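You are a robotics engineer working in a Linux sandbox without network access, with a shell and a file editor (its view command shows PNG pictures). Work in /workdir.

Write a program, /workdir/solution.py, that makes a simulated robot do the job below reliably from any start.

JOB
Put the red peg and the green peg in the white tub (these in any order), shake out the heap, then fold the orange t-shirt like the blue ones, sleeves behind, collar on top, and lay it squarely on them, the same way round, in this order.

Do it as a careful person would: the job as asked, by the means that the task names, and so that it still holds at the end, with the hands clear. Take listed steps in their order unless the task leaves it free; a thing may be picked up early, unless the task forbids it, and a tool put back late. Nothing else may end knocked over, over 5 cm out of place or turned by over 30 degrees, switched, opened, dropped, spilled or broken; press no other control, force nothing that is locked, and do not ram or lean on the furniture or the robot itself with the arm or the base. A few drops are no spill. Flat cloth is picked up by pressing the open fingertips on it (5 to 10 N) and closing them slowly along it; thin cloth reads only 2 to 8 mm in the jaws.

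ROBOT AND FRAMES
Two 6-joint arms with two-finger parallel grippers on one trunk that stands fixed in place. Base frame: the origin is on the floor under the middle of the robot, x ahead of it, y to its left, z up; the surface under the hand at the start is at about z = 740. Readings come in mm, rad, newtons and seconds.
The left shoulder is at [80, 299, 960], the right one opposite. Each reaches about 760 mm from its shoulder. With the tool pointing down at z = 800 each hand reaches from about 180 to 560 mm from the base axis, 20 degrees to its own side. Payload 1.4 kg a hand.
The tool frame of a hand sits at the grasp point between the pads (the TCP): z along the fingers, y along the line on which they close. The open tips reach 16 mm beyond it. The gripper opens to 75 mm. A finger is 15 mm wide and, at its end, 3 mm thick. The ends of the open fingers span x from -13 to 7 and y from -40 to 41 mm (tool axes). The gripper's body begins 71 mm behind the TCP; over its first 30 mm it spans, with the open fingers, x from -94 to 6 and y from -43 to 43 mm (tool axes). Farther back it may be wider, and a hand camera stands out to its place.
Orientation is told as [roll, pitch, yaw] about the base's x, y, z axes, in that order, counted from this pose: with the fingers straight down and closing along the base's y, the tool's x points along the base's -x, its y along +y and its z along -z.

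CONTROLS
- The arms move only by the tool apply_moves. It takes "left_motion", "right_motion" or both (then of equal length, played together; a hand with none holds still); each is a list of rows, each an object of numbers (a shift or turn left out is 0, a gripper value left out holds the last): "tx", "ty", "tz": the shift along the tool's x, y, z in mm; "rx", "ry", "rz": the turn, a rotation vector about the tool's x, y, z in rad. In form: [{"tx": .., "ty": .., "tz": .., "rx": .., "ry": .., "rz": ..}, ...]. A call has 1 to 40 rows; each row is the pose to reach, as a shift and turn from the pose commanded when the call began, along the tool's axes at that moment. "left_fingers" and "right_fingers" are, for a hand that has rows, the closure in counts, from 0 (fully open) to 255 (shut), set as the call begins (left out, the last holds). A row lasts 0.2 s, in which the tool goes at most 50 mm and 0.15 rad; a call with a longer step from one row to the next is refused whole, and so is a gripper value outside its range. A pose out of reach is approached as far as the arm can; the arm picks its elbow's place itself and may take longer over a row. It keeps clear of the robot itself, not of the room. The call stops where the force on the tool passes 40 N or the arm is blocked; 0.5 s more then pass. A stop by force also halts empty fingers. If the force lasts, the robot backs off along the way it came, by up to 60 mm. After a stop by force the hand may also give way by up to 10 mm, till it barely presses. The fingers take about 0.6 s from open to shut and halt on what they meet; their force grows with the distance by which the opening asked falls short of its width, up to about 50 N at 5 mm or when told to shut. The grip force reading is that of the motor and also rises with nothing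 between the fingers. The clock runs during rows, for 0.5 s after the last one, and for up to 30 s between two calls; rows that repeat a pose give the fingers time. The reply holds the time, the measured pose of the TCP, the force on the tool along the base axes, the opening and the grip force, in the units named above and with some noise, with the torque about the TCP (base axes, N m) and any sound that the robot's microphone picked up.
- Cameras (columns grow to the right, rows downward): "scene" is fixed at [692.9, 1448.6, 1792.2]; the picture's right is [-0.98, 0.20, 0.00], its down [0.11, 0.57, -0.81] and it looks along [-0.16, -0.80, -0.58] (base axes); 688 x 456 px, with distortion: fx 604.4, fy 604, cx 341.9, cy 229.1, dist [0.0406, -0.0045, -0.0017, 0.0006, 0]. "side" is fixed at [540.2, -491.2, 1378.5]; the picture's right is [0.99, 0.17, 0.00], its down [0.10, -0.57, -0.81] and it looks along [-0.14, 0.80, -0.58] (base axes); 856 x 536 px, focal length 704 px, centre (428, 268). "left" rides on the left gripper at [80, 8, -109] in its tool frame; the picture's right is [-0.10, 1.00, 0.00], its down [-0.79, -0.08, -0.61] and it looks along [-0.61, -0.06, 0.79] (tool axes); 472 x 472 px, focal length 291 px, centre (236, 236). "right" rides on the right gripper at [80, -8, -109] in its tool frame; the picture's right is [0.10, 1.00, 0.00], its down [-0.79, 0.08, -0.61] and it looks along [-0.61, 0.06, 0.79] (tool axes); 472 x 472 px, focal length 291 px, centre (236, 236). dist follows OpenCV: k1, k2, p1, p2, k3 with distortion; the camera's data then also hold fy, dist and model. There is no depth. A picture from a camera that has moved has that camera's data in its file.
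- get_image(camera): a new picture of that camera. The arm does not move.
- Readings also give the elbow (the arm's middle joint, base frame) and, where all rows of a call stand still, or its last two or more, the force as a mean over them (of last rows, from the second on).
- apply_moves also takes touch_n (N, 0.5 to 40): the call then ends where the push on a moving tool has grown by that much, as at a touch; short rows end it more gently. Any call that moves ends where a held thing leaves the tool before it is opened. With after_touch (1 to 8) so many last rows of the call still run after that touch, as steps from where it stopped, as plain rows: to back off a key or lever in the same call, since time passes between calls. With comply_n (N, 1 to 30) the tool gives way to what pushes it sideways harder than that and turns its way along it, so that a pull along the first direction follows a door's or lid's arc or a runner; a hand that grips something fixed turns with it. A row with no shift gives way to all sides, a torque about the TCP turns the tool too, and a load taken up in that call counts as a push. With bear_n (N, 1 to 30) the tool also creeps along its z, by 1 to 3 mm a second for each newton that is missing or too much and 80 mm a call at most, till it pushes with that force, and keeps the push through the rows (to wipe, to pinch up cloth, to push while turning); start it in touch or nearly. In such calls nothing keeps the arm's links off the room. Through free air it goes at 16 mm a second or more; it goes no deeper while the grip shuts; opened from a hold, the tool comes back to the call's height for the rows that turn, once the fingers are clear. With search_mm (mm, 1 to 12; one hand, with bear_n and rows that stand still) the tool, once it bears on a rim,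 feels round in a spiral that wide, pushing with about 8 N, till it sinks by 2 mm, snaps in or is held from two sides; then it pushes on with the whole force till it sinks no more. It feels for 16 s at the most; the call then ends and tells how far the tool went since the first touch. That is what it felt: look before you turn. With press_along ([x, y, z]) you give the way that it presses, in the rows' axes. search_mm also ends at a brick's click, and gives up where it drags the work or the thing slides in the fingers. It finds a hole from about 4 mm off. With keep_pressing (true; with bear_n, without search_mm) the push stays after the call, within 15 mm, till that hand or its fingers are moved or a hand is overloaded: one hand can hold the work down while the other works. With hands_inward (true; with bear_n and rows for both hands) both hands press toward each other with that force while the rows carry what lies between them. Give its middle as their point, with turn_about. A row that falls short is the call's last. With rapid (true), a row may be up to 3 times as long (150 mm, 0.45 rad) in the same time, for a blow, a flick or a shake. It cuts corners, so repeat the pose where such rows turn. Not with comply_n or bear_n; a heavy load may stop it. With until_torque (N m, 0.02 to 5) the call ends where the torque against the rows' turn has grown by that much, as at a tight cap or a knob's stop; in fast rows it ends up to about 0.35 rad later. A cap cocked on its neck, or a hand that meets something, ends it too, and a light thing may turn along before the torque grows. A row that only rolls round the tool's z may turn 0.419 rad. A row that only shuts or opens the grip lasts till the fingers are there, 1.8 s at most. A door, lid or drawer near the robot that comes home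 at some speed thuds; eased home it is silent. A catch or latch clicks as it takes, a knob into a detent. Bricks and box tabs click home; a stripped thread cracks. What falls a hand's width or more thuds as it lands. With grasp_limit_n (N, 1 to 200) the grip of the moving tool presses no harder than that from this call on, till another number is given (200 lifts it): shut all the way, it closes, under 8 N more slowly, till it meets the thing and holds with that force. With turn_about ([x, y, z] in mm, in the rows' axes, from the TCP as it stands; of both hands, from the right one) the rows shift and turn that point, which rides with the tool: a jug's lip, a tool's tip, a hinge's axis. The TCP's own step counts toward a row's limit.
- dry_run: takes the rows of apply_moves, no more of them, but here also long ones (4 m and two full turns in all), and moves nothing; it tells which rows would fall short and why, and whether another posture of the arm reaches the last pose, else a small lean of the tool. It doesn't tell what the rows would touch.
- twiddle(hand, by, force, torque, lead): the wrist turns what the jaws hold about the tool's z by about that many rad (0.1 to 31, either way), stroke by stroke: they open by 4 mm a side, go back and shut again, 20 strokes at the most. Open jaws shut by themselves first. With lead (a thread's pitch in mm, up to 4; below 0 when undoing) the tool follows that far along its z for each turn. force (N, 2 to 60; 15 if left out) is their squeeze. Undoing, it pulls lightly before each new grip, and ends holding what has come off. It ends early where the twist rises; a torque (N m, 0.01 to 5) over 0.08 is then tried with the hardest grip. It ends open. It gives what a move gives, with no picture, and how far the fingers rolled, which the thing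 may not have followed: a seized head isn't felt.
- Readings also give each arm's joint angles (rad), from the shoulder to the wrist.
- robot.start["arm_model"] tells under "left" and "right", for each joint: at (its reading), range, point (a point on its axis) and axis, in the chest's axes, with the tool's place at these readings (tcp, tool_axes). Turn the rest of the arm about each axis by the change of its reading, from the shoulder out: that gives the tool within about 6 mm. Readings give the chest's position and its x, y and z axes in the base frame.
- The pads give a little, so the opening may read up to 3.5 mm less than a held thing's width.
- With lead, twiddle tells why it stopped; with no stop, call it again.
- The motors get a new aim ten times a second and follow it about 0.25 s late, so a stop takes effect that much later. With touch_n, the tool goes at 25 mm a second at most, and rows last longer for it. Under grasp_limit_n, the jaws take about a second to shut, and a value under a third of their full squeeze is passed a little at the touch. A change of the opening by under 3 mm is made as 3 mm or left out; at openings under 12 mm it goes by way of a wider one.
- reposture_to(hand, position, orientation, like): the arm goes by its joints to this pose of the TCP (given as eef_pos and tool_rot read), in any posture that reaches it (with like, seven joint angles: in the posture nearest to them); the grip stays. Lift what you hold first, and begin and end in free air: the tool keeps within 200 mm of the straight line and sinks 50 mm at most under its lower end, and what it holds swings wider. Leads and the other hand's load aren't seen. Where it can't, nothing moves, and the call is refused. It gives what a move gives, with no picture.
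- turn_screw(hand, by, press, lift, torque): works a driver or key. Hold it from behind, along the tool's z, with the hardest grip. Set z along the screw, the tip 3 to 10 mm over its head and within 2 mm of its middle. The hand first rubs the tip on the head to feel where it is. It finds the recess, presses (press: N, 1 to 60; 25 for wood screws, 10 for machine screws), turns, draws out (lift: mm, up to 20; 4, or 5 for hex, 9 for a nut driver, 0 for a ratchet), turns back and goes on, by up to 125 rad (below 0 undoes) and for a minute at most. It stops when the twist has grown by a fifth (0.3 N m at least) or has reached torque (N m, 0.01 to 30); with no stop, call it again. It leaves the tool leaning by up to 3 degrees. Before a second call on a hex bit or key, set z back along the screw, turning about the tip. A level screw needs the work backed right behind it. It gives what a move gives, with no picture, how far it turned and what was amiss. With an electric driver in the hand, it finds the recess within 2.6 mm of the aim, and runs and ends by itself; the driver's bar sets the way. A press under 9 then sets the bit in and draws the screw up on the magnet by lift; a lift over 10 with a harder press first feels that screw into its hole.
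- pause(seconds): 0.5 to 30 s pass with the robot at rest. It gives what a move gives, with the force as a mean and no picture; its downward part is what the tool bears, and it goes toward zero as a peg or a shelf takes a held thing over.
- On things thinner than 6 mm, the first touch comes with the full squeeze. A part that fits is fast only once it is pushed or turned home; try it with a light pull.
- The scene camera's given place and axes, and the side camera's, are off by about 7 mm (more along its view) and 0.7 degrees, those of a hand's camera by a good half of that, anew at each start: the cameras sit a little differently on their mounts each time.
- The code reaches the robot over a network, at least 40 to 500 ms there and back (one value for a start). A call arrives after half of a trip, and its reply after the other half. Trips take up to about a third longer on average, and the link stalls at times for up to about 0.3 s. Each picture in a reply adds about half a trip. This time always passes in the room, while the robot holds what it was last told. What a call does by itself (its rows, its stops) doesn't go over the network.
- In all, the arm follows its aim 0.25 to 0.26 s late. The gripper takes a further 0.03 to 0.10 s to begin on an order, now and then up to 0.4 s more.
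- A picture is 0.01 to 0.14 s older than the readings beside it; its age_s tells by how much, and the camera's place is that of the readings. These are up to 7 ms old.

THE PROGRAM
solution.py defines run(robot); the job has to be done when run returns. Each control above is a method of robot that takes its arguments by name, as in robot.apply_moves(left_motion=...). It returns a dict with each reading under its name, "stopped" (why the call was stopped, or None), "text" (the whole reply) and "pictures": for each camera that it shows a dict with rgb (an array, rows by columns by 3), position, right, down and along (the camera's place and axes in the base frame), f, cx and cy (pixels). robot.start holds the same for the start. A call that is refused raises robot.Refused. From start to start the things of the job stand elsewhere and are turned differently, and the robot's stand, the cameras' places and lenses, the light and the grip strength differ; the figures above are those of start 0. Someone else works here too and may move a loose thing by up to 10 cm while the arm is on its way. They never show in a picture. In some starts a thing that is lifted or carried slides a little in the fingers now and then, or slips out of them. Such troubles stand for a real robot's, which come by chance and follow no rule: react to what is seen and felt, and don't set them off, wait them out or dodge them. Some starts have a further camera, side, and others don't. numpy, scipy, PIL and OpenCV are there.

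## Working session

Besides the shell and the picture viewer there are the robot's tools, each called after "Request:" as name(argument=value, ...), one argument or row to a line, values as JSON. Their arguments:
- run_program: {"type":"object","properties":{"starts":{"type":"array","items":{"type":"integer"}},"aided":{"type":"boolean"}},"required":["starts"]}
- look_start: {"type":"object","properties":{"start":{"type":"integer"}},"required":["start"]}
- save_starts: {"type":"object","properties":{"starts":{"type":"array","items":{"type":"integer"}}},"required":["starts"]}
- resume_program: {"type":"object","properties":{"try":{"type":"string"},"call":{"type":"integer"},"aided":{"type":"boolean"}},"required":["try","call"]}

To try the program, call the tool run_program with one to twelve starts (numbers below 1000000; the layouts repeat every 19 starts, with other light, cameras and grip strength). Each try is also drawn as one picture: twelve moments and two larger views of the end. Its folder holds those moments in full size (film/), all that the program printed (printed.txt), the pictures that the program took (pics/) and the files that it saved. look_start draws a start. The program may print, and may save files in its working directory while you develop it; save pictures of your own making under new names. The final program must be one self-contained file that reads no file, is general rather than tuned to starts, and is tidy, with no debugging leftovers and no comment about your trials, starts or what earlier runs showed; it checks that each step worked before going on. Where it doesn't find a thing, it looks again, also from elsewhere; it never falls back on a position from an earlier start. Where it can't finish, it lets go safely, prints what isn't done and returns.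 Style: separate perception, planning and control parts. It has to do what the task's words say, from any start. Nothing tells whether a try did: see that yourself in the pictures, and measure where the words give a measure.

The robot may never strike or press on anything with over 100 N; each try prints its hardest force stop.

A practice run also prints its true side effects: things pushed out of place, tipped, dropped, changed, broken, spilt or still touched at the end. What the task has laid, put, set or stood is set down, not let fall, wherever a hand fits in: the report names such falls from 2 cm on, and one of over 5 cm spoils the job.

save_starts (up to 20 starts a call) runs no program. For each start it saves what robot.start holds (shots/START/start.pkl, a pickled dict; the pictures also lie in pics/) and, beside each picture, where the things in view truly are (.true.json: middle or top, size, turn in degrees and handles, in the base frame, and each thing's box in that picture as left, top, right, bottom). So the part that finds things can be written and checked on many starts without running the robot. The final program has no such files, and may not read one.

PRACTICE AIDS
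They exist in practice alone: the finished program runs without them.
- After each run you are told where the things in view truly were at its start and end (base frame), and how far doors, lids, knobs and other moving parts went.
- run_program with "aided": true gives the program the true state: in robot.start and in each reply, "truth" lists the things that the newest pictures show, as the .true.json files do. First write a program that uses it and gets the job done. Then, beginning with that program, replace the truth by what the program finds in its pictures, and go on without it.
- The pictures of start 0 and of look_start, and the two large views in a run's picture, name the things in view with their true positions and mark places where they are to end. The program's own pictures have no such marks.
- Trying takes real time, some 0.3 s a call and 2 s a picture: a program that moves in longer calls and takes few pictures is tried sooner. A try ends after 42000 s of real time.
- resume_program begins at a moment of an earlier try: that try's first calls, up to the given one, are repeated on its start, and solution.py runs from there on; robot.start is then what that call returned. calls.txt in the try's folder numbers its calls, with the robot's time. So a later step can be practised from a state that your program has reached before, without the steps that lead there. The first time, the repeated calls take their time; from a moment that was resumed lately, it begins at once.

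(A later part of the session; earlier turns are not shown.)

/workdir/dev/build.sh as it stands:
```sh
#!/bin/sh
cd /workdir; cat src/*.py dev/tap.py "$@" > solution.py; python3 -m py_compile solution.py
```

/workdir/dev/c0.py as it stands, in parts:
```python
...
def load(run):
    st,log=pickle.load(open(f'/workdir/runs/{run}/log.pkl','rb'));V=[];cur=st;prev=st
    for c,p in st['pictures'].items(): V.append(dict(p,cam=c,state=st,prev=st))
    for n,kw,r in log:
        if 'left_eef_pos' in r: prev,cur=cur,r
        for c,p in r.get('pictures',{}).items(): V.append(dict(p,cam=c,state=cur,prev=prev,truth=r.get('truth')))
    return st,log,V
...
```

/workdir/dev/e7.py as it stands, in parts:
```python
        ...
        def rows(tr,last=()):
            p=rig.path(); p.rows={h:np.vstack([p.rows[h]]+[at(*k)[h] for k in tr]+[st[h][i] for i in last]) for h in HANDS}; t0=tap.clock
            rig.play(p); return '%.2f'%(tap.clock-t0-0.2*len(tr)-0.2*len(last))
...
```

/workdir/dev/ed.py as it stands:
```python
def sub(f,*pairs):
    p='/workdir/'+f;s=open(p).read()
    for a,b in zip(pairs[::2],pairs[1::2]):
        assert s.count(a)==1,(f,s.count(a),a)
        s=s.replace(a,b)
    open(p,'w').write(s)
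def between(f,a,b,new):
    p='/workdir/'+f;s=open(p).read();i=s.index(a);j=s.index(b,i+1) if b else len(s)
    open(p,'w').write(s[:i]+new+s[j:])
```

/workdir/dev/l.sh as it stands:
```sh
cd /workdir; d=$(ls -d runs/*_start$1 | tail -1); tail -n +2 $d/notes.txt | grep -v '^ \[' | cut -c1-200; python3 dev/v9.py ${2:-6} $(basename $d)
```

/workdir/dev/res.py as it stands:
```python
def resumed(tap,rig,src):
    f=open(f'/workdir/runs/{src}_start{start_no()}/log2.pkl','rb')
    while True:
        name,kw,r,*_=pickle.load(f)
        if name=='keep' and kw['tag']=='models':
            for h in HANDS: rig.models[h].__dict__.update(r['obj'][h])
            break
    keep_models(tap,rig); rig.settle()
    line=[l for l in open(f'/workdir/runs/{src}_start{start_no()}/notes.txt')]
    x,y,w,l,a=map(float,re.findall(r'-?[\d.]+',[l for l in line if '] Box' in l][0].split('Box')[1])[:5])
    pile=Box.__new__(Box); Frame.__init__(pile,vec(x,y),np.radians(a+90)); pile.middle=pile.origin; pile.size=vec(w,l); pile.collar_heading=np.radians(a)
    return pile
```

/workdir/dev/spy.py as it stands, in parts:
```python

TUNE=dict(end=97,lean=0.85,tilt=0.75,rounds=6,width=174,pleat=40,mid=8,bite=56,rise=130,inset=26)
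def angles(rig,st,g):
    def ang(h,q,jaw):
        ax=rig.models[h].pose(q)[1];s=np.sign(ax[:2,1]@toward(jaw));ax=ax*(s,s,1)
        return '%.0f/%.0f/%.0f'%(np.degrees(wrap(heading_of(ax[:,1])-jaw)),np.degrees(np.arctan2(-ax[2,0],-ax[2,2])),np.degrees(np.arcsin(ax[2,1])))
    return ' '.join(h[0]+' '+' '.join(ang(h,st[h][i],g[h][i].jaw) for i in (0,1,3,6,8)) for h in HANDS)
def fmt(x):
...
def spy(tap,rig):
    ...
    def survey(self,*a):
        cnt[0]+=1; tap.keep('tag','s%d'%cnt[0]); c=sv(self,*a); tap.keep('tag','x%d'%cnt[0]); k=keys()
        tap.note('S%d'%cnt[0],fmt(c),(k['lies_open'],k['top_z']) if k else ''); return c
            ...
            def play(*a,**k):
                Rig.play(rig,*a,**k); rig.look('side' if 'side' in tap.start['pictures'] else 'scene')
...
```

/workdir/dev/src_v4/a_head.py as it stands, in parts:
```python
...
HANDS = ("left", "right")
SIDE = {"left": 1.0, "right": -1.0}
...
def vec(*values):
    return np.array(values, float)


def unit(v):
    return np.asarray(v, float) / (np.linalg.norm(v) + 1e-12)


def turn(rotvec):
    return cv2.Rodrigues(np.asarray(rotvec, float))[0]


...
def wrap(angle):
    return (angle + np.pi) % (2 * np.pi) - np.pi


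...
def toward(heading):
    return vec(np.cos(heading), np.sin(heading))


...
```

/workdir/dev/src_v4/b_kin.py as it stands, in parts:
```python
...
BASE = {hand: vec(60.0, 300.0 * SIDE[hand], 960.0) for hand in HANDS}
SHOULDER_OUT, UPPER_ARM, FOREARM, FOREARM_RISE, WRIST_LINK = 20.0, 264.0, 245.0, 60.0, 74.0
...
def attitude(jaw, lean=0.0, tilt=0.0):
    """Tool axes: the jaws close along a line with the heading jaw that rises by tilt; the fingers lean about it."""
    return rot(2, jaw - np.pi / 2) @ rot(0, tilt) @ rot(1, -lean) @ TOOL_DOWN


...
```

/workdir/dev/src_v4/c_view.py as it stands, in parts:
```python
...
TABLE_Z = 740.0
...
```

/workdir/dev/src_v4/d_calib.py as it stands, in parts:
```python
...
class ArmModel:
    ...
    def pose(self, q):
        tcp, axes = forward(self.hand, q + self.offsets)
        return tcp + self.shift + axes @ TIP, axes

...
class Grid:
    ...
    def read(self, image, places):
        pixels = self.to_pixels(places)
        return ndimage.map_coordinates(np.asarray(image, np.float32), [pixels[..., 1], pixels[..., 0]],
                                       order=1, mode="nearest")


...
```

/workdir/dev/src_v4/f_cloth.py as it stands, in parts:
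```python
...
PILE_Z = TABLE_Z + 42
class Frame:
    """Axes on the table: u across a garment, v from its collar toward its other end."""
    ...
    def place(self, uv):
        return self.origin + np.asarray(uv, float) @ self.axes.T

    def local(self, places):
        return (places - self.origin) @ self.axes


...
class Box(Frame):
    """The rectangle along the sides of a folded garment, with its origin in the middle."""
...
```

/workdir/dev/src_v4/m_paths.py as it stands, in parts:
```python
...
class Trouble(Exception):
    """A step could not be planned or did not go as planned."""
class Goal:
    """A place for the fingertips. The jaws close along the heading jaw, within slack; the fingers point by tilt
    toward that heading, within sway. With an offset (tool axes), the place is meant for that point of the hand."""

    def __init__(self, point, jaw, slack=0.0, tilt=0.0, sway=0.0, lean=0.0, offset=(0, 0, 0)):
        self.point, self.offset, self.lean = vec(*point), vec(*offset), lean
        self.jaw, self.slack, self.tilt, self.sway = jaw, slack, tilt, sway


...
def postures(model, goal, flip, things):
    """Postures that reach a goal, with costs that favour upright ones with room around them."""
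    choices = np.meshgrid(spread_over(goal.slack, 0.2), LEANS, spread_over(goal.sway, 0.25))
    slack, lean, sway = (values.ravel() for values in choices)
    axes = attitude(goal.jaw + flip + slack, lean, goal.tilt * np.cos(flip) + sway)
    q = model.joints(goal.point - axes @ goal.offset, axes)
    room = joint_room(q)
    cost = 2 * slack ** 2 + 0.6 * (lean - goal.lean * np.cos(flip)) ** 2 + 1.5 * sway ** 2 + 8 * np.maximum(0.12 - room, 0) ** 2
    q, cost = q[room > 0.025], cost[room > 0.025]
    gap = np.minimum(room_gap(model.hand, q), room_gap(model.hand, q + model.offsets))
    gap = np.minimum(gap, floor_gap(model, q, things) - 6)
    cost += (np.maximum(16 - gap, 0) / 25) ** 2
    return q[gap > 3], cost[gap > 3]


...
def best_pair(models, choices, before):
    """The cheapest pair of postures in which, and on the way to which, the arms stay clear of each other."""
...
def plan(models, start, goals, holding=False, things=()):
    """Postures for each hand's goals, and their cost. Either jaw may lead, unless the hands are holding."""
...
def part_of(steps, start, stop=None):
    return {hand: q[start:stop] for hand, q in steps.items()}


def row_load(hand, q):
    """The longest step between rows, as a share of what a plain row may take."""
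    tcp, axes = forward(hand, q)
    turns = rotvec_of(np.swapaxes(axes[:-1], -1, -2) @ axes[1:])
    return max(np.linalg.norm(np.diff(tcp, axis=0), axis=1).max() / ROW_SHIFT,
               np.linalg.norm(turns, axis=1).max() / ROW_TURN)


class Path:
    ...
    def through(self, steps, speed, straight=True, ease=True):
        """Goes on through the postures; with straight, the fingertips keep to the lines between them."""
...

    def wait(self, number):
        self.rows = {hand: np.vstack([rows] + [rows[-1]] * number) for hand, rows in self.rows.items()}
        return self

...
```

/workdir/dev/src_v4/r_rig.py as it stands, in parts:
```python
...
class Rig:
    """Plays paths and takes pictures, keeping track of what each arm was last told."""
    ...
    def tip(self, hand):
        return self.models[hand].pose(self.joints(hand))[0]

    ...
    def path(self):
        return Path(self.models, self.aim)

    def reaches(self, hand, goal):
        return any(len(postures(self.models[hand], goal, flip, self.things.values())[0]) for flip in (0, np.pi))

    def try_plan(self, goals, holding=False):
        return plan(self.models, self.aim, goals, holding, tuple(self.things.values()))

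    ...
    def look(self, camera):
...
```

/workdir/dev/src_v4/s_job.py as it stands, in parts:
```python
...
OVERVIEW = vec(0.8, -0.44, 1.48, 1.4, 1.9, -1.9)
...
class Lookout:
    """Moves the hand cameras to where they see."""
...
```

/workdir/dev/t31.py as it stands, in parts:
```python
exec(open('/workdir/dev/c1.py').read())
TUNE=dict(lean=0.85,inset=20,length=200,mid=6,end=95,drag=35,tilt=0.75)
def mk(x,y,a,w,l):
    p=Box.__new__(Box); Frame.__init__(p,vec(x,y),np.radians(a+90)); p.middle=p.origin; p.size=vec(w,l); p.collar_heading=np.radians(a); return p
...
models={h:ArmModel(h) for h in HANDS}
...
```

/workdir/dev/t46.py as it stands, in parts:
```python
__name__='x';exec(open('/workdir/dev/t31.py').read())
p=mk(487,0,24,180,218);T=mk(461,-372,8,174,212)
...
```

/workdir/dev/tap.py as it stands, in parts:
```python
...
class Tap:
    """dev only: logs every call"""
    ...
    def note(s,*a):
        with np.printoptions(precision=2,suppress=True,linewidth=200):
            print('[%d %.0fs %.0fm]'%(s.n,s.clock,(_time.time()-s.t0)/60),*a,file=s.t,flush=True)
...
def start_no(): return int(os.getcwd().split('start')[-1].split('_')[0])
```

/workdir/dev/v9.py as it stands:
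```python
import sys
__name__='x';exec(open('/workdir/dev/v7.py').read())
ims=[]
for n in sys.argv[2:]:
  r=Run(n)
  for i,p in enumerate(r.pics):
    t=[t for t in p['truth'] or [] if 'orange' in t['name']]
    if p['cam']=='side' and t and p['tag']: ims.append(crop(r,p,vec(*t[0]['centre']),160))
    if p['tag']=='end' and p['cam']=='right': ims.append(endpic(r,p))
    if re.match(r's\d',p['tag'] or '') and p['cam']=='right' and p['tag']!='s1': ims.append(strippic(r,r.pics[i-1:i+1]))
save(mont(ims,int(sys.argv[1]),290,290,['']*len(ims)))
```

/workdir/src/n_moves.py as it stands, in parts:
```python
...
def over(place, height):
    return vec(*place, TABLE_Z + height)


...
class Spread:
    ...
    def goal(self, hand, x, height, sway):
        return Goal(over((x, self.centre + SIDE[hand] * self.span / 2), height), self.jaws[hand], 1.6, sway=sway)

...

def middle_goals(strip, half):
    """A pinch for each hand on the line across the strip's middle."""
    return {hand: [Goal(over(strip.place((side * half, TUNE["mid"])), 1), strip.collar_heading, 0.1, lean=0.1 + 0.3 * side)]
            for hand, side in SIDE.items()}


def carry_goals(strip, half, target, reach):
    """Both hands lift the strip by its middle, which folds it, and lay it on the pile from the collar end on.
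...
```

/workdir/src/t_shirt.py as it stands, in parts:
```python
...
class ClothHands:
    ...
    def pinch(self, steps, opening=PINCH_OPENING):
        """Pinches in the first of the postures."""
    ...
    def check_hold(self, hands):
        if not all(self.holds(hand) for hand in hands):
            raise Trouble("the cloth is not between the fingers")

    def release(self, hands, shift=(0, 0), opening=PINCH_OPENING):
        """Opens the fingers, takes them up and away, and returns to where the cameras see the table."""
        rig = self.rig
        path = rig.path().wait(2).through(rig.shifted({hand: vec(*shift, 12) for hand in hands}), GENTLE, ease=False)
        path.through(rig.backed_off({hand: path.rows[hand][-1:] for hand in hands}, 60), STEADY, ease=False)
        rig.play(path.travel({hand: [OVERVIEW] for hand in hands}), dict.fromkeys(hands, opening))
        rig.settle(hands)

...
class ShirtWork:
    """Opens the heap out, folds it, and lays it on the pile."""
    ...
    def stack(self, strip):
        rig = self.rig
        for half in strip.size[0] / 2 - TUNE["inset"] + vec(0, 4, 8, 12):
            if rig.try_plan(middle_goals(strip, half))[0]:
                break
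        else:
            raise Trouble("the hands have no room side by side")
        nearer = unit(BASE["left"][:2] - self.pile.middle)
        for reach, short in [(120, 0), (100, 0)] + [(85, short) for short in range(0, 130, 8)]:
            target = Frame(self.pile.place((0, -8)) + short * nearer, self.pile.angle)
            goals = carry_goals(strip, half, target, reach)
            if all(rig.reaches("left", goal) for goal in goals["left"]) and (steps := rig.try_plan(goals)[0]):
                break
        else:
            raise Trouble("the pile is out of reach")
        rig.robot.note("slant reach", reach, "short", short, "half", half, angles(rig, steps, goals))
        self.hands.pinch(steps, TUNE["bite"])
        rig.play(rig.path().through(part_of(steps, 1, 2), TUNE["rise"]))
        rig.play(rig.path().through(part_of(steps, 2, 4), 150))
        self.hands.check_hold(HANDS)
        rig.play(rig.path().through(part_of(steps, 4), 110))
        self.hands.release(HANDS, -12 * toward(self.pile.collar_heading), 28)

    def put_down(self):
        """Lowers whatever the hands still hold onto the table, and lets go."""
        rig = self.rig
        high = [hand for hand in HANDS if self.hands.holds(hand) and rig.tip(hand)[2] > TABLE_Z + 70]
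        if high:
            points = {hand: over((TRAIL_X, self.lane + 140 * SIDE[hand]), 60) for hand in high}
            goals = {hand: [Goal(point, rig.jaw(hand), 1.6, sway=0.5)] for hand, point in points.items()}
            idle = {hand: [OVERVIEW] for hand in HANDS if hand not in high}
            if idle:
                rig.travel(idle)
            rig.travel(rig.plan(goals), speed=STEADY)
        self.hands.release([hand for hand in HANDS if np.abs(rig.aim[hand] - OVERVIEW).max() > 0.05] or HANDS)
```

View /workdir/view/a.png

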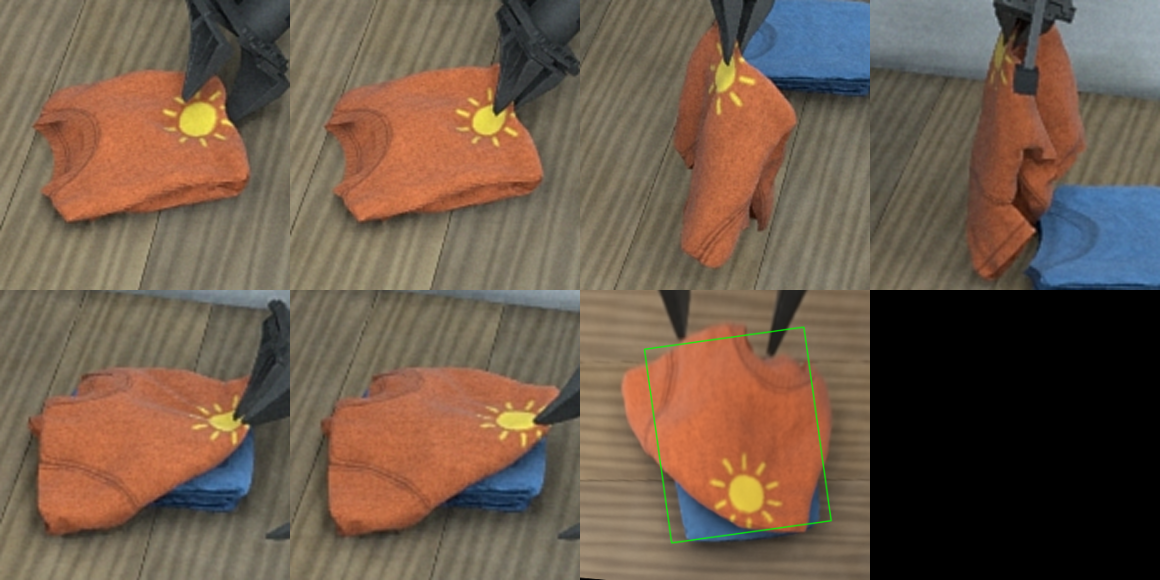

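```bash
cd /workdir && cat dev/rod.py; for n in 017 018 019; do echo == $n; tail -n +2 runs/${n}_start*/notes.txt | grep -v '^ \[' | cut -c1-170; done; python3 - <<'EOF'
import glob,pickle,numpy as np
P=[pickle.load(open(f,'rb')) for f in glob.glob('/workdir/shots/*/start.pkl')]
a=np.array([p['pictures']['scene']['position'] for p in P]);print(len(P),a.min(0),a.max(0),sum('side' in p['pictures'] for p in P))
EOF
```

```text
import numpy as np,cv2,sys
sys.path.insert(0,'/workdir/dev');from mont import mont
def sim(Lfar,Lnear,keys,ell,mu,pleat=20,muc=0.6,ds=5.,snap=0.5):
    # keys: t,x,h,tilt ; rod: near end ... ridge ... far end ; starts hanging
    s=np.arange(-Lnear,Lfar+1,ds);s-=s[abs(s).argmin()];N=len(s);K=np.array(keys,float);g=9810.;dt=1.5e-4
    pin=abs(s)<=pleat
    def grip(t):
        x,h,a=(np.mean([np.interp(t-d,K[:,0],K[:,i]) for d in (0,.05,.1,.15,.2)]) for i in (1,2,3));d=np.array([np.sin(a),-np.cos(a)]);n=np.array([np.cos(a),np.sin(a)])
        return np.array([x,h])+(abs(s[:,None])-pleat)*d+np.sign(s[:,None])*2.6*n
    P=grip(0);V=P*0;B=g*ell**3/ds**4;ks=6e6;out=[];T=K[-1,0]
    for k in range(int((T+0.8)/dt)):
        t=k*dt
        if k%50==0:
            D=np.linalg.norm(P[:,None]-P,axis=-1);I,J=np.nonzero(np.triu(D<12,3));G0=grip(t);G1=grip(t+50*dt)
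        F=np.zeros_like(P);F[:,1]=-g;e=P[1:]-P[:-1];l=np.hypot(*e.T)[:,None];u=e/l
        f=(ks*(l-ds)+300*((V[1:]-V[:-1])*u).sum(1,keepdims=True))*u
        c=B*(e[1:]-e[:-1])+30*(V[2:]-2*V[1:-1]+V[:-2]);f[:-1]-=c;f[1:]+=c
        F[:-1]+=f;F[1:]-=f;F-=1.5*V
        if len(I):
            d=P[I]-P[J];r=np.hypot(*d.T)[:,None];n=d/r;fn=2e5*np.maximum(5.5-r,0);w=V[I]-V[J];w=w/(np.hypot(*w.T)[:,None]+10)
            ff=fn*(n-muc*w);np.add.at(F,I,ff);np.add.at(F,J,-ff)
        V+=F*dt;pen=np.maximum(-(P[:,1]-2)/dt-V[:,1],0);V[:,1]+=pen;V[:,0]-=np.clip(V[:,0],-mu*pen,mu*pen)
        if t<T: V[pin]=((G0+(G1-G0)*(k%50+1)/50-P)/dt)[pin]
        P=P+V*dt
        if k%int(snap/dt)==0: out.append(P.copy())
    return s,out+[P]
def draw(out,x0=-260,x1=60,H=340,sc=1.5):
    im=np.full((int(H*sc),int((x1-x0)*sc),3),255,np.uint8)
    for i,P in enumerate(out):
        last=i==len(out)-1
        cv2.polylines(im,[(np.c_[P[:,0]-x0,H-5-P[:,1]]*sc*16).astype(np.int32)],0,(0,0,255) if last else (200,int(200-150*i/len(out)),100),1+last,cv2.LINE_AA,4)
    return im
def job(a):
    Lf,Ln,keys,ell,mu=a;s,o=sim(Lf,Ln,keys,ell,mu);P=o[-1];i=P[:,0].argmax();j=P[:,0].argmin()
    return draw(o),f'l{ell} mu{mu} far {P[i,0]:.0f} s{s[i]:.0f} near {P[j,0]:.0f} s{s[j]:.0f}'
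if __name__=='__main__':
    from multiprocessing import Pool
    keys=[(0,-200,335,0),(.3,-200,335,0),(.7,-150,300,0),(2.1,0,175,0),(2.3,0,175,0),(2.7,-35,145,0),(3.4,-100,80,.4),(4,-150,22,.8),(4.4,-150,22,.8)]
    A=[(Lf,Ln,keys,ell,mu) for Lf,Ln in ((237,67),(328,158)) for ell in (14,22) for mu in (.4,.9)]
    R=Pool(2).map(job,A);cv2.imwrite('/workdir/view/a.png',mont([r[0] for r in R],4,labels=[r[1] for r in R]))
== 017
[5 183s 0m] S1 Cloth(691 sun) (0.48, 769.0)
[5 183s 0m] half 57.30287251810077 [[ 1.    1.32  0.56 -0.28  1.49 -1.61]
[7 191s 1m]   pinched ('l', [510, 89], 'jaw', -33, 'w', 7.6) ('r', [439, 0], 'jaw', 142, 'w', 7.8)
[10 197s 2m] hang (59, -109, 215) (-58, -113, 221) (97, -73, 3) (-65, -128, 31) (-8, -76, 37)
[10 197s 2m] gap [14.23 13.83 13.52 13.61 10.9 ]
[12 199s 2m] swung 0 2.0999999999999943 (55, -39, 89) (-59, -44, 100) (95, -34, -23) (-59, -31, 1) (-11, 76, 2)
[14 201s 3m] laid (55, -94, 30) (-59, -95, 22) (95, -34, -23) (-59, -31, 1) (-9, 74, 1)
[16 204s 4m] hang (57, -101, 208) (-58, -105, 221) (97, -64, -4) (-67, -104, 30) (-18, -58, 36)
[16 204s 4m] gap [14.16 13.52 13.61 10.9 ]
[18 206s 4m] swung 1 1.8000000000000114 (58, -41, 83) (-57, -40, 99) (93, -14, -24) (-48, -26, 1) (-6, 86, 2)
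[20 208s 5m] laid (54, -96, 32) (-58, -98, 22) (93, -12, -25) (-48, -26, 1) (-3, 76, 1)
[22 210s 5m] hang (59, -151, 210) (-56, -151, 221) (93, -122, -6) (-61, -147, 28) (-10, -108, 37)
[22 210s 5m] gap [14.56 14.01 13.52 10.9 ]
[24 212s 6m] swung 2 1.8999999999999773 (52, -35, 113) (-61, -39, 105) (90, -23, 0) (-58, -6, 1) (-6, 90, 2)
[26 214s 6m] laid (54, -93, 35) (-57, -96, 23) (90, -23, 0) (-58, -6, 1) (-3, 83, 1)
[29 221s 7m] END Box([ 482. -390.] [215. 198.] -22 over 12 fill 0.89)
== 018
[5 183s 0m] S1 Cloth(686 sun) (0.48, 769.0)
[5 183s 0m] half 38.21739215275842 [[ 0.97  1.32  0.53 -0.23  1.72  1.53]
[7 191s 1m]   pinched ('l', [498, 74], 'jaw', 147, 'w', 6.7) ('r', [450, 14], 'jaw', 147, 'w', 6.7)
[10 197s 3m] hang (39, -74, 243) (-38, -76, 247) (58, -34, 22) (-73, -84, 60) (-19, -36, 70)
[12 200s 4m] free 1.20 199.8 (40, -22, 250) (-40, -26, 246) (56, -30, 27) (-62, -65, 60) (-4, -11, 71)
[13 200s 4m] free 1.20 199.8 (40, -22, 250) (-40, -26, 246) (48, 23, 30) (-76, -11, 60) (-8, 22, 74)
[14 200s 4m] free 1.20 199.8 (40, -22, 250) (-40, -26, 246) (51, -9, 27) (-68, -47, 59) (-6, 1, 71)
[15 200s 4m] free 1.20 199.8 (40, -22, 250) (-40, -26, 246) (49, 8, 28) (-72, -30, 58) (-8, 13, 73)
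[18 206s 5m] swung 1.20 (33, -38, 107) (-37, -41, 104) (49, 24, 1) (-87, 18, -3) (-22, 48, 1)
[20 208s 6m] laid (38, -94, 32) (-36, -94, 25) (50, 23, 1) (-87, 19, -3) (-22, 48, 1)
[24 217s 7m] END Box([ 460. -397.] [219. 183.] -24 over 14 fill 0.88) (456, -427, 417) (-26, -154, 266) (49, 22, 1) (-87, 18, -3) (-22, 48, 1)
[26 222s 8m] dragged (456, -427, 417) (1, 63, 3) (50, 23, 1) (-88, 20, -3) (-24, 66, 3)
[30 230s 8m] END Box([ 469. -401.] [214. 201.] -28 over 15 fill 0.88) (456, -427, 417) (-24, -151, 267) (49, 24, 1) (-88, 20, -3) (-25, 70, 2)
== 019
[5 183s 0m] S1 Cloth(686 sun) (0.48, 769.0)
[7 191s 1m]   pinched ('l', [507, 92], 'jaw', 147, 'w', 6.4) ('r', [435, 1], 'jaw', 142, 'w', 7.8)
[9 193s 2m] 3 (58, 57, 156) (-58, 57, 163) (18, -36, 2) (-50, -5, 2) (-13, 148, 2)
[11 194s 2m] 4 (60, 0, 142) (-61, -1, 144) (18, -36, 2) (-50, -5, 2) (-6, 115, 2)
[13 196s 3m] 5 (58, -72, 83) (-61, -72, 90) (18, -36, 1) (-50, -7, 1) (-3, 101, 2)
[15 198s 4m] 7 (59, -142, 21) (-59, -140, 24) (20, -67, 1) (-45, -38, 1) (6, 45, 2)
[19 205s 4m] S2 Cloth(394 sun) (0.29, 787.0)
[20 205s 4m] END Box([439.  66.] [201. 217.] -30 over 19 fill 0.91) (14, -234, 464) (-289, 7, 466) (20, -67, 1) (-45, -38, 1) (7, 46, 2)
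20 [  74.9 -475.5 1317.2] [ 786.2 1448.6 1856.7] 20
```

```bash
cd /workdir && cat > dev/e12.py <<'EOF'
def pile_goals(target,half,track):
    return {hand:[Goal(over(target.place((side*half,-f)),PILE_Z-TABLE_Z+h),target.collar_heading,0.2,tilt,0.5,lean=0.1+0.8*side) for f,h,tilt in track] for hand,side in SIDE.items()}
def run(robot):
    tap=Tap(robot); rig=Rig(tap); look=Lookout(rig); n=start_no(); spy(tap,rig)
    tap.note(TUNE)
    try:
        pile=resumed(tap,rig,'016'); rig.things={'pile':(pile.middle,155)}
        w=ShirtWork(rig,look,0,pile); T=Frame(pile.place((0,-8)),pile.angle)
        b=Box(w.survey(11),np.radians(-38)); half=b.size[0]/2-26
        for r in range(10,-40,-4):
            g=part_of(carry_goals(b,half,T,0),0,3)
            g2=pile_goals(T,half,[(r,245,1.45),(r-4,140,1.45),(-97,22,0.75)])
            st,_=rig.try_plan({h:g[h]+g2[h] for h in HANDS})
            if st: break
        tap.note('r',r,st['left'][3:],st['right'][3:])
        def show(*a):
            rig.look('side'); t=[t for t in tap.truth if 'orange' in t['name']][0]
            tap.note(*a,*[(*(T.local(vec(*p[:2]))*(1,-1)).round().astype(int).tolist(),round(p[2]-782)) for p in [rig.tip('left'),rig.tip('right')]+t['own_corners'][:2]+[t['neck']]])
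        w.hands.pinch(st,56); rig.play(rig.path().through(part_of(st,1,2),130).through(part_of(st,2,4),150).wait(3)); show('hang')
        def go(tr,sp=110): rig.play(rig.path().through(rig.plan(pile_goals(T,half,tr),holding=True),sp))
        go([(r-2,170,1.45),(r-6,130,1.45)]); show('V1a')
        go([(r-30,80,1.2),(-97,22,0.75)]); show('V1')
        go([(r-30,150,1.2),(r,245,1.45)],160)
        go([(r,205,1.45),(r-55,165,1.45)]); show('V2a')
        go([(r-6,130,1.45)]); show('V2b')
        go([(r-30,80,1.2),(-97,22,0.75)]); show('V2')
        go([(-90,150,1.2),(r-120,250,1.2)],160)
        s=rig.plan(pile_goals(T,half,[(r-65,250,1.3),(r-12,245,1.45),(r-6,170,1.45),(r-20,100,1.3),(-97,22,0.75)]),holding=True)
        p=rig.path().wait(4); p.rows={h:np.vstack([p.rows[h],s[h][:4]]) for h in HANDS}; t0=tap.clock
        tap.note(np.abs(np.diff(p.rows['left'][4:],axis=0)).max(1))
        rig.play(p); show('V3a',tap.clock-t0)
        rig.play(rig.path().through(part_of(s,4),110)); show('V3')
    except Exception:
        tap.note(traceback.format_exc()[-700:]); print('EXC')
EOF
dev/build.sh dev/spy.py dev/res.py dev/e12.py
```

```text
(no output)
```

Request:
resume_program(
  try="016_start39",
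  call=101,
  aided=true,
)

```text
start 39: the program ran to its end; ended at 196 s after 9 calls; force stops 0; side effects: child tee is still touched; picture: runs/025_start39/film.png
truly, at the start (base frame, mm): red peg middle [465.0, 284.0, 748.0], turned -111.0 degrees; peg tub top [515.0, 426.0, 744.0], turned -75.0 degrees; green peg middle [572.0, 292.0, 748.0], turned -123.0 degrees; orange t-shirt middle [598.0, -9.0, 769.0], its own corners (two of the hem, then the upper outer ends) [[635.0, -25.0, 741.0], [584.0, -28.0, 741.0], [483.0, -28.0, 741.0], [639.0, 50.0, 741.0]], the middle of its top edge [576.0, -17.0, 789.0], 20% lying open; white tub middle [515.0, 426.0, 763.0], turned -75.0 degrees
truly, at the end (base frame, mm): red peg middle [511.0, 449.0, 752.0], turned -159.0 degrees; peg tub top [519.0, 433.0, 744.0], turned -70.0 degrees; green peg middle [525.0, 419.0, 752.0], turned -160.0 degrees; orange t-shirt middle [504.0, -404.0, 933.0], its own corners (two of the hem, then the upper outer ends) [[527.0, -357.0, 808.0], [473.0, -434.0, 831.0], [496.0, -413.0, 867.0], [501.0, -386.0, 866.0]], the middle of its top edge [519.0, -409.0, 838.0], 13% lying open; folded blue t-shirt middle [500.0, -391.0, 771.0], turned -112.0 degrees; folded blue t-shirt middle [505.0, -398.0, 750.0], turned -115.0 degrees
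EXC
```

```bash
cd /workdir && sh dev/l.sh 39 4
```

```text
[5 183s 0m] S1 Cloth(685 sun) (0.48, 769.0)
[5 183s 0m] r -2 [[ 0.96  1.38  0.48 -0.39  1.31 -1.71]
[7 189s 1m]   pinched ('l', [507, 90], 'jaw', -33, 'w', 4.5) ('r', [438, 2], 'jaw', 142, 'w', 4.5)
[9 196s 3m] hang (58, -1, 240) (-55, -6, 238) (47, 19, 26) (-45, 1, 49) (-4, 30, 56)
[9 196s 3m] Traceback (most recent call last):
  File "solution.py", line 1814, in run
    go([(r-2,170,1.45),(r-6,130,1.45)]); show('V1a')
    ~~^^^^^^^^^^^^^^^^^^^^^^^^^^^^^^^^^
  File "solution.py", line 1813, in go
    def go(tr,sp=110): rig.play(rig.path().through(rig.plan(pile_goals(T,half,tr),holding=True),sp))
                                                   ~~~~~~~~^^^^^^^^^^^^^^^^^^^^^^^^^^^^^^^^^^^^
  File "solution.py", line 1263, in plan
    raise Trouble("a place is out of reach")
<run_path>.Trouble: a place is out of reach
```

View /workdir/view/a.png

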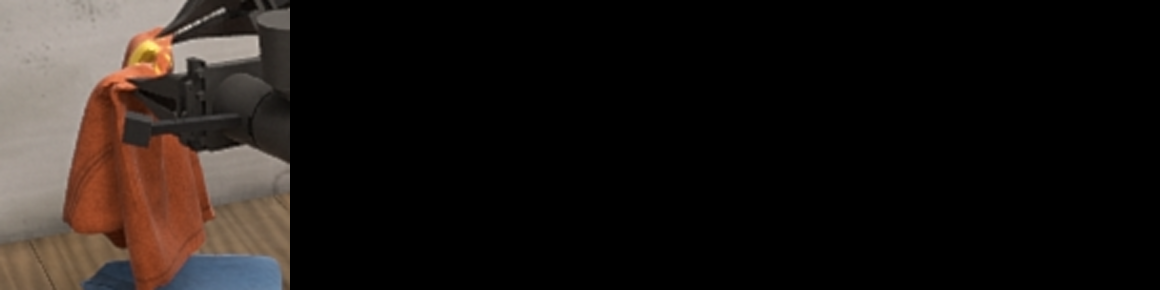

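```bash
cd /workdir && python3 - <<'EOF'
exec(open('/workdir/dev/ed.py').read())
sub('dev/e12.py',"        def go(tr,sp=110): rig.play(rig.path().through(rig.plan(pile_goals(T,half,tr),holding=True),sp))",
'''        def pl(tr):
            o=[];cur=rig.aim
            for f,h,t in tr:
                for d in range(0,60,3):
                    g=pile_goals(T,half,[(f-d,h,t)])
                    pair,_=best_pair(rig.models,{k:postures(rig.models[k],g[k][0],FL[k],rig.things.values()) for k in HANDS},cur)
                    if pair: break
                o.append(pair);cur=pair
            return {k:np.array([p[k] for p in o]) for k in HANDS}
        FL={k:np.pi*(rig.models[k].pose(st[k][0])[1][:2,1]@toward(b.collar_heading)<0) for k in HANDS}
        def go(tr,sp=110): rig.play(rig.path().through(pl(tr),sp))''',
"s=rig.plan(pile_goals(T,half,[(r-65,250,1.3),(r-12,245,1.45),(r-6,170,1.45),(r-20,100,1.3),(-97,22,0.75)]),holding=True)","s=pl([(r-65,250,1.3),(r-12,245,1.45),(r-6,170,1.45),(r-20,100,1.3),(-97,22,0.75)])")
EOF
dev/build.sh dev/spy.py dev/res.py dev/e12.py
```

```text
(no output)
```

Request:
resume_program(
  try="016_start39",
  call=101,
  aided=true,
)

```text
start 39: the program ran to its end; ended at 218 s after 25 calls; force stops 0; side effects: child tee is still touched; picture: runs/026_start39/film.png
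truly, at the start (base frame, mm): red peg middle [465.0, 284.0, 748.0], turned -111.0 degrees; peg tub top [515.0, 426.0, 744.0], turned -75.0 degrees; green peg middle [572.0, 292.0, 748.0], turned -123.0 degrees; orange t-shirt middle [598.0, -9.0, 769.0], its own corners (two of the hem, then the upper outer ends) [[635.0, -25.0, 741.0], [584.0, -28.0, 741.0], [483.0, -28.0, 741.0], [639.0, 50.0, 741.0]], the middle of its top edge [576.0, -17.0, 789.0], 20% lying open; white tub middle [515.0, 426.0, 763.0], turned -75.0 degrees
truly, at the end (base frame, mm): red peg middle [511.0, 449.0, 752.0], turned -159.0 degrees; peg tub top [519.0, 433.0, 744.0], turned -70.0 degrees; green peg middle [525.0, 419.0, 752.0], turned -160.0 degrees; orange t-shirt middle [482.0, -394.0, 798.0], its own corners (two of the hem, then the upper outer ends) [[623.0, -354.0, 794.0], [528.0, -465.0, 784.0], [525.0, -442.0, 794.0], [556.0, -398.0, 785.0]], the middle of its top edge [561.0, -441.0, 783.0], 28% lying open; folded blue t-shirt middle [499.0, -391.0, 771.0], turned -112.0 degrees; folded blue t-shirt middle [505.0, -398.0, 750.0], turned -115.0 degrees
```

```bash
cd /workdir && sh dev/l.sh 39 4
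```

```text
[5 183s 0m] S1 Cloth(685 sun) (0.48, 769.0)
[5 183s 0m] r -2 [[ 0.96  1.37  0.48 -0.39  1.31 -1.71]
[7 190s 1m]   pinched ('l', [508, 89], 'jaw', -33, 'w', 7.6) ('r', [437, 1], 'jaw', 141, 'w', 6.7)
[9 196s 3m] hang (57, -1, 237) (-55, -6, 239) (79, 30, 21) (-47, 9, 48) (-4, 37, 60)
[11 198s 4m] V1a (58, -9, 131) (-59, -9, 128) (71, 34, 5) (-55, 2, 3) (-29, 24, 5)
[13 201s 5m] V1 (56, -87, 33) (-58, -94, 27) (75, 30, 11) (-62, -4, 2) (-29, 25, 4)
[16 205s 6m] V2a (57, -57, 156) (-56, -58, 162) (92, 42, 4) (-57, 3, 5) (-34, 22, 1)
[18 207s 6m] V2b (57, -10, 129) (-57, -9, 128) (91, 43, 1) (-58, 3, 4) (-35, 24, 1)
[20 210s 7m] V2 (55, -88, 37) (-55, -91, 29) (91, 42, 3) (-61, 2, 5) (-35, 24, 1)
[21 213s 8m] [0.3  0.49 0.18 0.14]
[23 215s 9m] V3a 2.700000000000017 (55, -20, 92) (-56, -20, 102) (89, 102, 8) (-47, 62, 1) (-20, 85, 1)
[25 218s 10m] V3 (56, -92, 29) (-56, -95, 23) (91, 99, 12) (-50, 60, 2) (-14, 79, 1)
```

View /workdir/view/a.png

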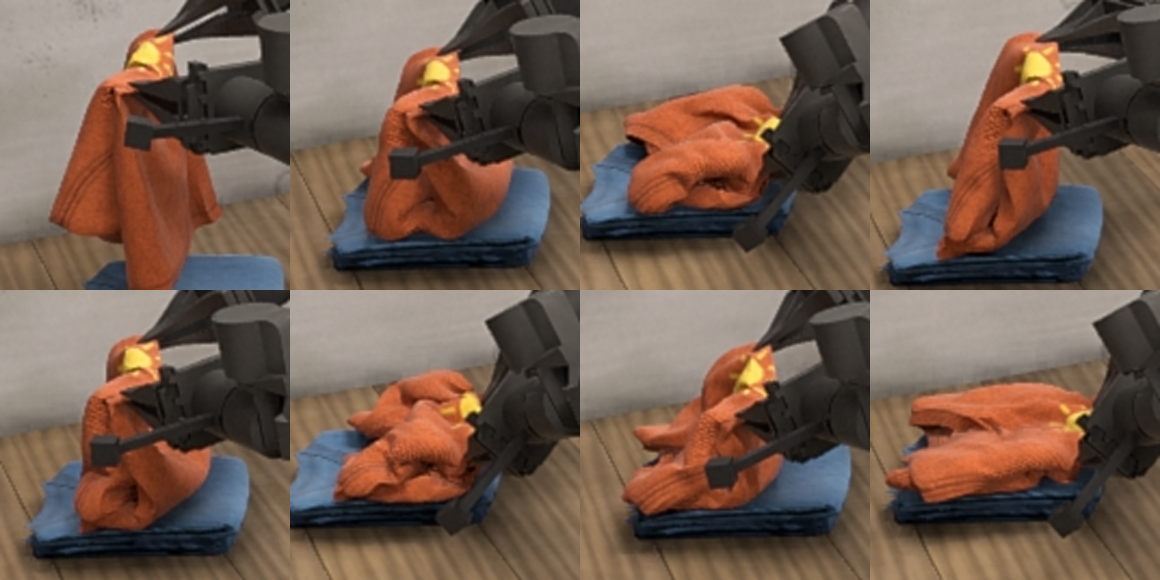

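```bash
cd /workdir && cat > /tmp/p1.py <<'EOF'
exec(open('/workdir/dev/ed.py').read())
sub('src/m_paths.py','''    toward that heading, within sway. With an offset (tool axes), the place is meant for that point of the hand."""

    def __init__(self, point, jaw, slack=0.0, tilt=0.0, sway=0.0, lean=0.0, offset=(0, 0, 0)):
        self.point, self.offset, self.lean = vec(*point), vec(*offset), lean
''','''    toward that heading, within sway; all this is then rolled about that heading. With an offset (tool axes), the
    place is meant for that point of the hand."""

    def __init__(self, point, jaw, slack=0.0, tilt=0.0, sway=0.0, lean=0.0, roll=0.0, offset=(0, 0, 0)):
        self.point, self.offset, self.lean, self.roll = vec(*point), vec(*offset), lean, roll
''','''    axes = attitude(goal.jaw + flip + slack, lean, goal.tilt * np.cos(flip) + sway)
''','''    axes = attitude(goal.jaw + flip + slack, lean, goal.tilt * np.cos(flip) + sway)
    axes = turn(-goal.roll * vec(*toward(goal.jaw), 0)) @ axes
''')
between('src/n_moves.py','def middle_goals',None,'''def fold_goal(hand, half, frame, height, **freedom):
    """The goal of one of the hands that hold the strip side by side, about a frame's origin."""
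    side = SIDE[hand]
    return Goal(over(frame.place((side * half, 0)), height), frame.collar_heading, lean=0.1 + 0.3 * side, **freedom)


def middle_goals(strip, half):
    """A pinch for each hand on the line across the strip's middle."""
    return {hand: [fold_goal(hand, half, Frame(strip.place((0, TUNE["mid"])), strip.angle), 1, slack=0.1)] for hand in HANDS}


class Carry:
    """Both hands lift the strip by its middle, which folds it, and lay it on the pile from the collar end on.

    The hands roll toward each other once they hold, which keeps the tucked sides from spreading. Where the left arm
    is too short to hang the strip over the far end of the pile, a swing takes it the rest of the way."""

    CLEAR, TOP = 250.0, PILE_Z - TABLE_Z

    def __init__(self, strip, half, target, stretch):
        self.half, self.target, self.stretch = half, target, stretch
        ahead, outward = toward(target.collar_heading), unit(target.place((half, -60)) - BASE["left"][:2])
        self.back = -unit(ahead + outward)
        tilt = np.arcsin(np.clip(ahead @ outward / 0.92, 0.3, 0.98))
        hang = target.place((0, 37 * (tilt - 0.5) - TUNE["land"]))
        self.short = short = self.shortfall(hang, self.CLEAR)
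        start, quick, far = (hang + self.back * (short + share * min(TUNE["throw"] * short, 135)) for share in (1, 0.5, 0.05))
        middle = strip.place((0, TUNE["mid"]))
        swing = wrap(target.angle - strip.angle)
        stops = [(middle, 0, self.CLEAR - self.TOP, 0.25, 1), ((middle + start) / 2 - (25, 0), 0.7, self.CLEAR, tilt / 2, 1)]
        stops += [(place, 1, self.CLEAR, tilt, 1) for place in (start, quick, far)]
        for v, height, share in ((-48, 170, 1), (22, 100, 0.8), (72, 52, 0.4), (TUNE["end"], 22, 0)):
            place = target.place((0, v))
            stops.append((place + self.back * self.shortfall(place, height), 1, height, 0.7 + share * (tilt - 0.7), share))
        self.goals = middle_goals(strip, half)
        for (place, turned, height, tilt, share), hand in itertools.product(stops, HANDS):
            self.goals[hand].append(fold_goal(hand, half, Frame(place, strip.angle + turned * swing), self.TOP + height,
                                              slack=0.6, tilt=tilt, sway=0.75, roll=TUNE["roll"] * share * SIDE[hand]))

    def shortfall(self, place, height):
        """How far the hands have to stay back from a place over the pile."""
        backs = np.arange(0.0, 200.0, 2.0)
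        points = place + self.half * self.target.axes[:, 0] + backs[:, None] * self.back - BASE["left"][:2]
        lengths = np.hypot(np.linalg.norm(points, axis=1) - SHOULDER_OUT, PILE_Z + height - BASE["left"][2])
        return backs[np.argmax(lengths < self.stretch)]
''')
between('src/t_shirt.py','        nearer = unit(','    def put_down','''        target = Frame(self.pile.place((0, -8)), self.pile.angle)
        for stretch in range(TUNE["stretch"], 700, -4):
            carry = Carry(strip, half, target, stretch)
            if all(rig.reaches("left", goal) for goal in carry.goals["left"]) and (steps := rig.try_plan(carry.goals)[0]):
                break
        else:
            raise Trouble("the pile is out of reach")
        rig.robot.note("slant", stretch, "short", carry.short, "half", round(half), angles(rig, steps, carry.goals))
        self.hands.pinch(steps, TUNE["bite"])
        rig.play(rig.path().through(part_of(steps, 1, 2), TUNE["rise"]))
        rig.play(rig.path().through(part_of(steps, 2, 4), 150))
        self.hands.check_hold(HANDS)
        rig.play(rig.path().wait(3).dash(part_of(steps, 4, 8)).through(part_of(steps, 8), 110))
        self.hands.release(HANDS, -12 * toward(self.pile.collar_heading), 28)

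''')
sub('src/m_paths.py','''    def wait(self, number):''','''    def dash(self, steps):
        """Goes on through the postures in as few rows as a call allows."""
        for index in range(len(steps["left"])):
            self.through(part_of(steps, index, index + 1), np.inf, straight=False, ease=False)
        return self

    def wait(self, number):''')
sub('dev/spy.py','end=97,lean=0.85,','end=97,roll=0.55,land=104,throw=2,stretch=768,','(0,1,3,6,8)','(0,1,3,5,7,9)')
between('dev/t31.py',"if __name__=='__main__':",None,'''if __name__=='__main__':
  for x,y,a in sorted(P,key=lambda p:p[2]):
    pile=mk(x-7,y,a,174,212);o=[];T=Frame(pile.place((0,-8)),pile.angle)
    for stretch in range(768,700,-4):
            c=Carry(mk(472,0,float(sys.argv[1]),174,430),61,T,stretch);g=c.goals
            if not all(any(len(postures(models['left'],k,f,((pile.middle,155),))[0]) for f in (0,np.pi)) for k in g['left']): continue
            st,cost=plan(models,{h:OVERVIEW for h in HANDS},g,False,((pile.middle,155),))
            if st: break
    print('%d %d %3d'%(x,y,a),stretch,c.short,T.local((g['left'][-1].point+g['right'][-1].point)[:2]/2).round(),*([] if not st else [h[0]+' '+' '.join(ang(h,st[h][i],g[h][i].jaw) for i in (3,5,9))+' '+' '.join('%.1f'%row_load(h,st[h][i:i+2]) for i in range(3,7)) for h in HANDS]))
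''')
sub('dev/t31.py','TUNE=dict(lean=0.85,','TUNE=dict(roll=0.55,land=104,throw=2,')
EOF
python3 /tmp/p1.py && time python3 dev/t31.py 38
```

```text
19
495 -391 -25 768 72.0 [ 0. 95.] l  43/ 67/ 48  63/ 97/ 56   0/ 38/ 40 1.7 1.8 1.6 1.5 r -43/-67/ 48 -63/-75/ 56   0/-15/ 40 1.4 1.7 1.6 1.5
456 -351 -21 768 12.0 [-0. 95.] l  52/ 81/ 52  52/ 96/ 52   0/ 30/ 40 0.9 0.9 1.8 2.0 r -35/-53/ 43 -52/-66/ 52   0/-15/ 26 1.7 0.2 1.7 2.0
454 -323 -17 768 0.0 [-0. 95.] l  47/ 84/ 50  47/ 84/ 50   0/ 30/ 40 0.0 0.0 1.8 2.0 r -32/-51/ 41 -47/-62/ 50   0/-15/ 26 1.7 0.0 1.8 2.0
490 -358 -15 768 32.0 [ 0. 95.] l  44/ 75/ 49  44/ 98/ 49   0/ 30/ 40 0.9 1.8 1.6 2.0 r -30/-50/ 39 -44/-60/ 49   0/-15/ 40 1.7 0.6 1.6 2.0
460 -373 -14 768 26.0 [-0. 95.] l  39/ 71/ 46  39/ 94/ 46   0/ 38/ 40 0.9 1.8 1.6 2.0 r -26/-48/ 36 -39/-56/ 46   0/ -7/ 26 1.7 0.5 1.7 2.0
477 -399  -7 768 50.0 [ 0. 95.] l  31/ 65/ 40  31/ 95/ 40   0/ 38/ 40 1.0 2.7 1.6 2.4 r -31/-50/ 40 -31/-50/ 40  -0/ -8/ 40 1.0 0.9 1.7 1.8
458 -368  -6 768 10.0 [-0. 95.] l  30/ 87/ 39  45/ 98/ 49   0/ 37/ 40 0.2 1.7 2.5 2.0 r -19/-44/ 28 -30/-50/ 39   0/ -8/ 26 1.7 0.2 1.8 2.0
464 -377  -4 768 18.0 [ 0. 95.] l  28/ 79/ 38  42/ 96/ 48   0/ 38/ 40 0.9 1.7 1.9 2.0 r -28/-49/ 38 -28/-49/ 38   0/-15/ 40 0.4 0.3 1.7 2.0
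469 -343  -1 768 0.0 [-0. 95.] l  27/ 86/ 36  27/ 86/ 36   0/ 38/ 40 0.0 0.0 1.8 2.0 r -17/-43/ 25 -17/-43/ 25   0/-23/ 40 0.0 0.0 1.9 2.0
453 -376   0 768 4.0 [-0. 95.] l  24/ 91/ 33  36/ 99/ 44 -11/ 37/ 40 1.9 0.9 2.5 2.0 r -24/-54/ 33 -24/-54/ 33   0/-15/ 40 0.1 0.1 1.9 2.0
472 -357   6 768 0.0 [ 0. 95.] l  20/ 90/ 30  20/ 90/ 30 -11/ 30/ 40 0.0 0.0 1.9 2.0 r -20/-37/ 30 -20/-37/ 30   0/-15/ 40 0.0 0.0 2.0 2.0
478 -374   9 768 2.0 [-0. 95.] l  28/ 94/ 38  21/ 97/ 43 -11/ 38/ 40 0.0 1.4 3.3 2.0 r -28/-49/ 38 -28/-49/ 38   0/-23/ 40 0.0 0.0 1.9 2.0
490 -435  16 752 70.0 [ 14. 115.] l  12/ 63/ 18  12/ 86/ 18 -23/ 60/ 40 1.4 1.8 1.8 1.8 r -21/-37/ 30 -21/-22/ 30   0/-22/ 40 1.4 1.8 1.9 1.8
484 -411  17 768 22.0 [-0. 95.] l  11/ 78/ 18  20/ 97/ 30 -23/ 60/ 40 0.9 1.9 1.9 2.0 r -20/-22/ 30 -20/ -7/ 30   0/-23/ 40 0.9 0.9 2.7 2.0
477 -405  18 768 8.0 [ 0. 95.] l  19/ 89/ 28  19/ 96/ 28 -11/ 60/ 26 1.9 1.7 1.9 2.0 r -19/ -6/ 28 -30/-43/ 40   0/-23/ 40 3.9 0.1 1.9 2.0
494 0  24 768 0.0 [ 0. 95.] l  28/ 56/ 37  28/ 56/ 37   0/ 23/ 40 0.0 0.0 1.9 2.0 r -28/-49/ 37 -28/-49/ 37   0/-23/ 40 0.0 0.0 1.9 2.0
508 -389  27 768 0.0 [ 0. 95.] l   9/ 93/ 15   9/ 93/ 15 -23/ 60/ 40 0.0 0.0 2.0 2.0 r -29/-11/ 38 -29/-11/ 38   0/-15/ 40 0.0 0.0 2.0 2.0
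460 -403  29 740 0.0 [  7. 102.] l   9/ 85/ 15   9/ 85/ 15 -34/ 60/ 26 0.0 0.0 2.1 2.0 r -29/-26/ 38 -29/-26/ 38   0/-15/ 40 0.0 0.0 2.0 2.0
485 -389  30 768 0.0 [-0. 95.] l   9/ 85/ 15   9/ 85/ 15 -34/ 60/ 40 0.0 0.0 2.1 2.0 r -29/-19/ 38 -29/-19/ 38   0/-15/ 40 0.0 0.0 2.0 2.1
real	0m9.666s
user	0m9.491s
sys	0m0.086s
```

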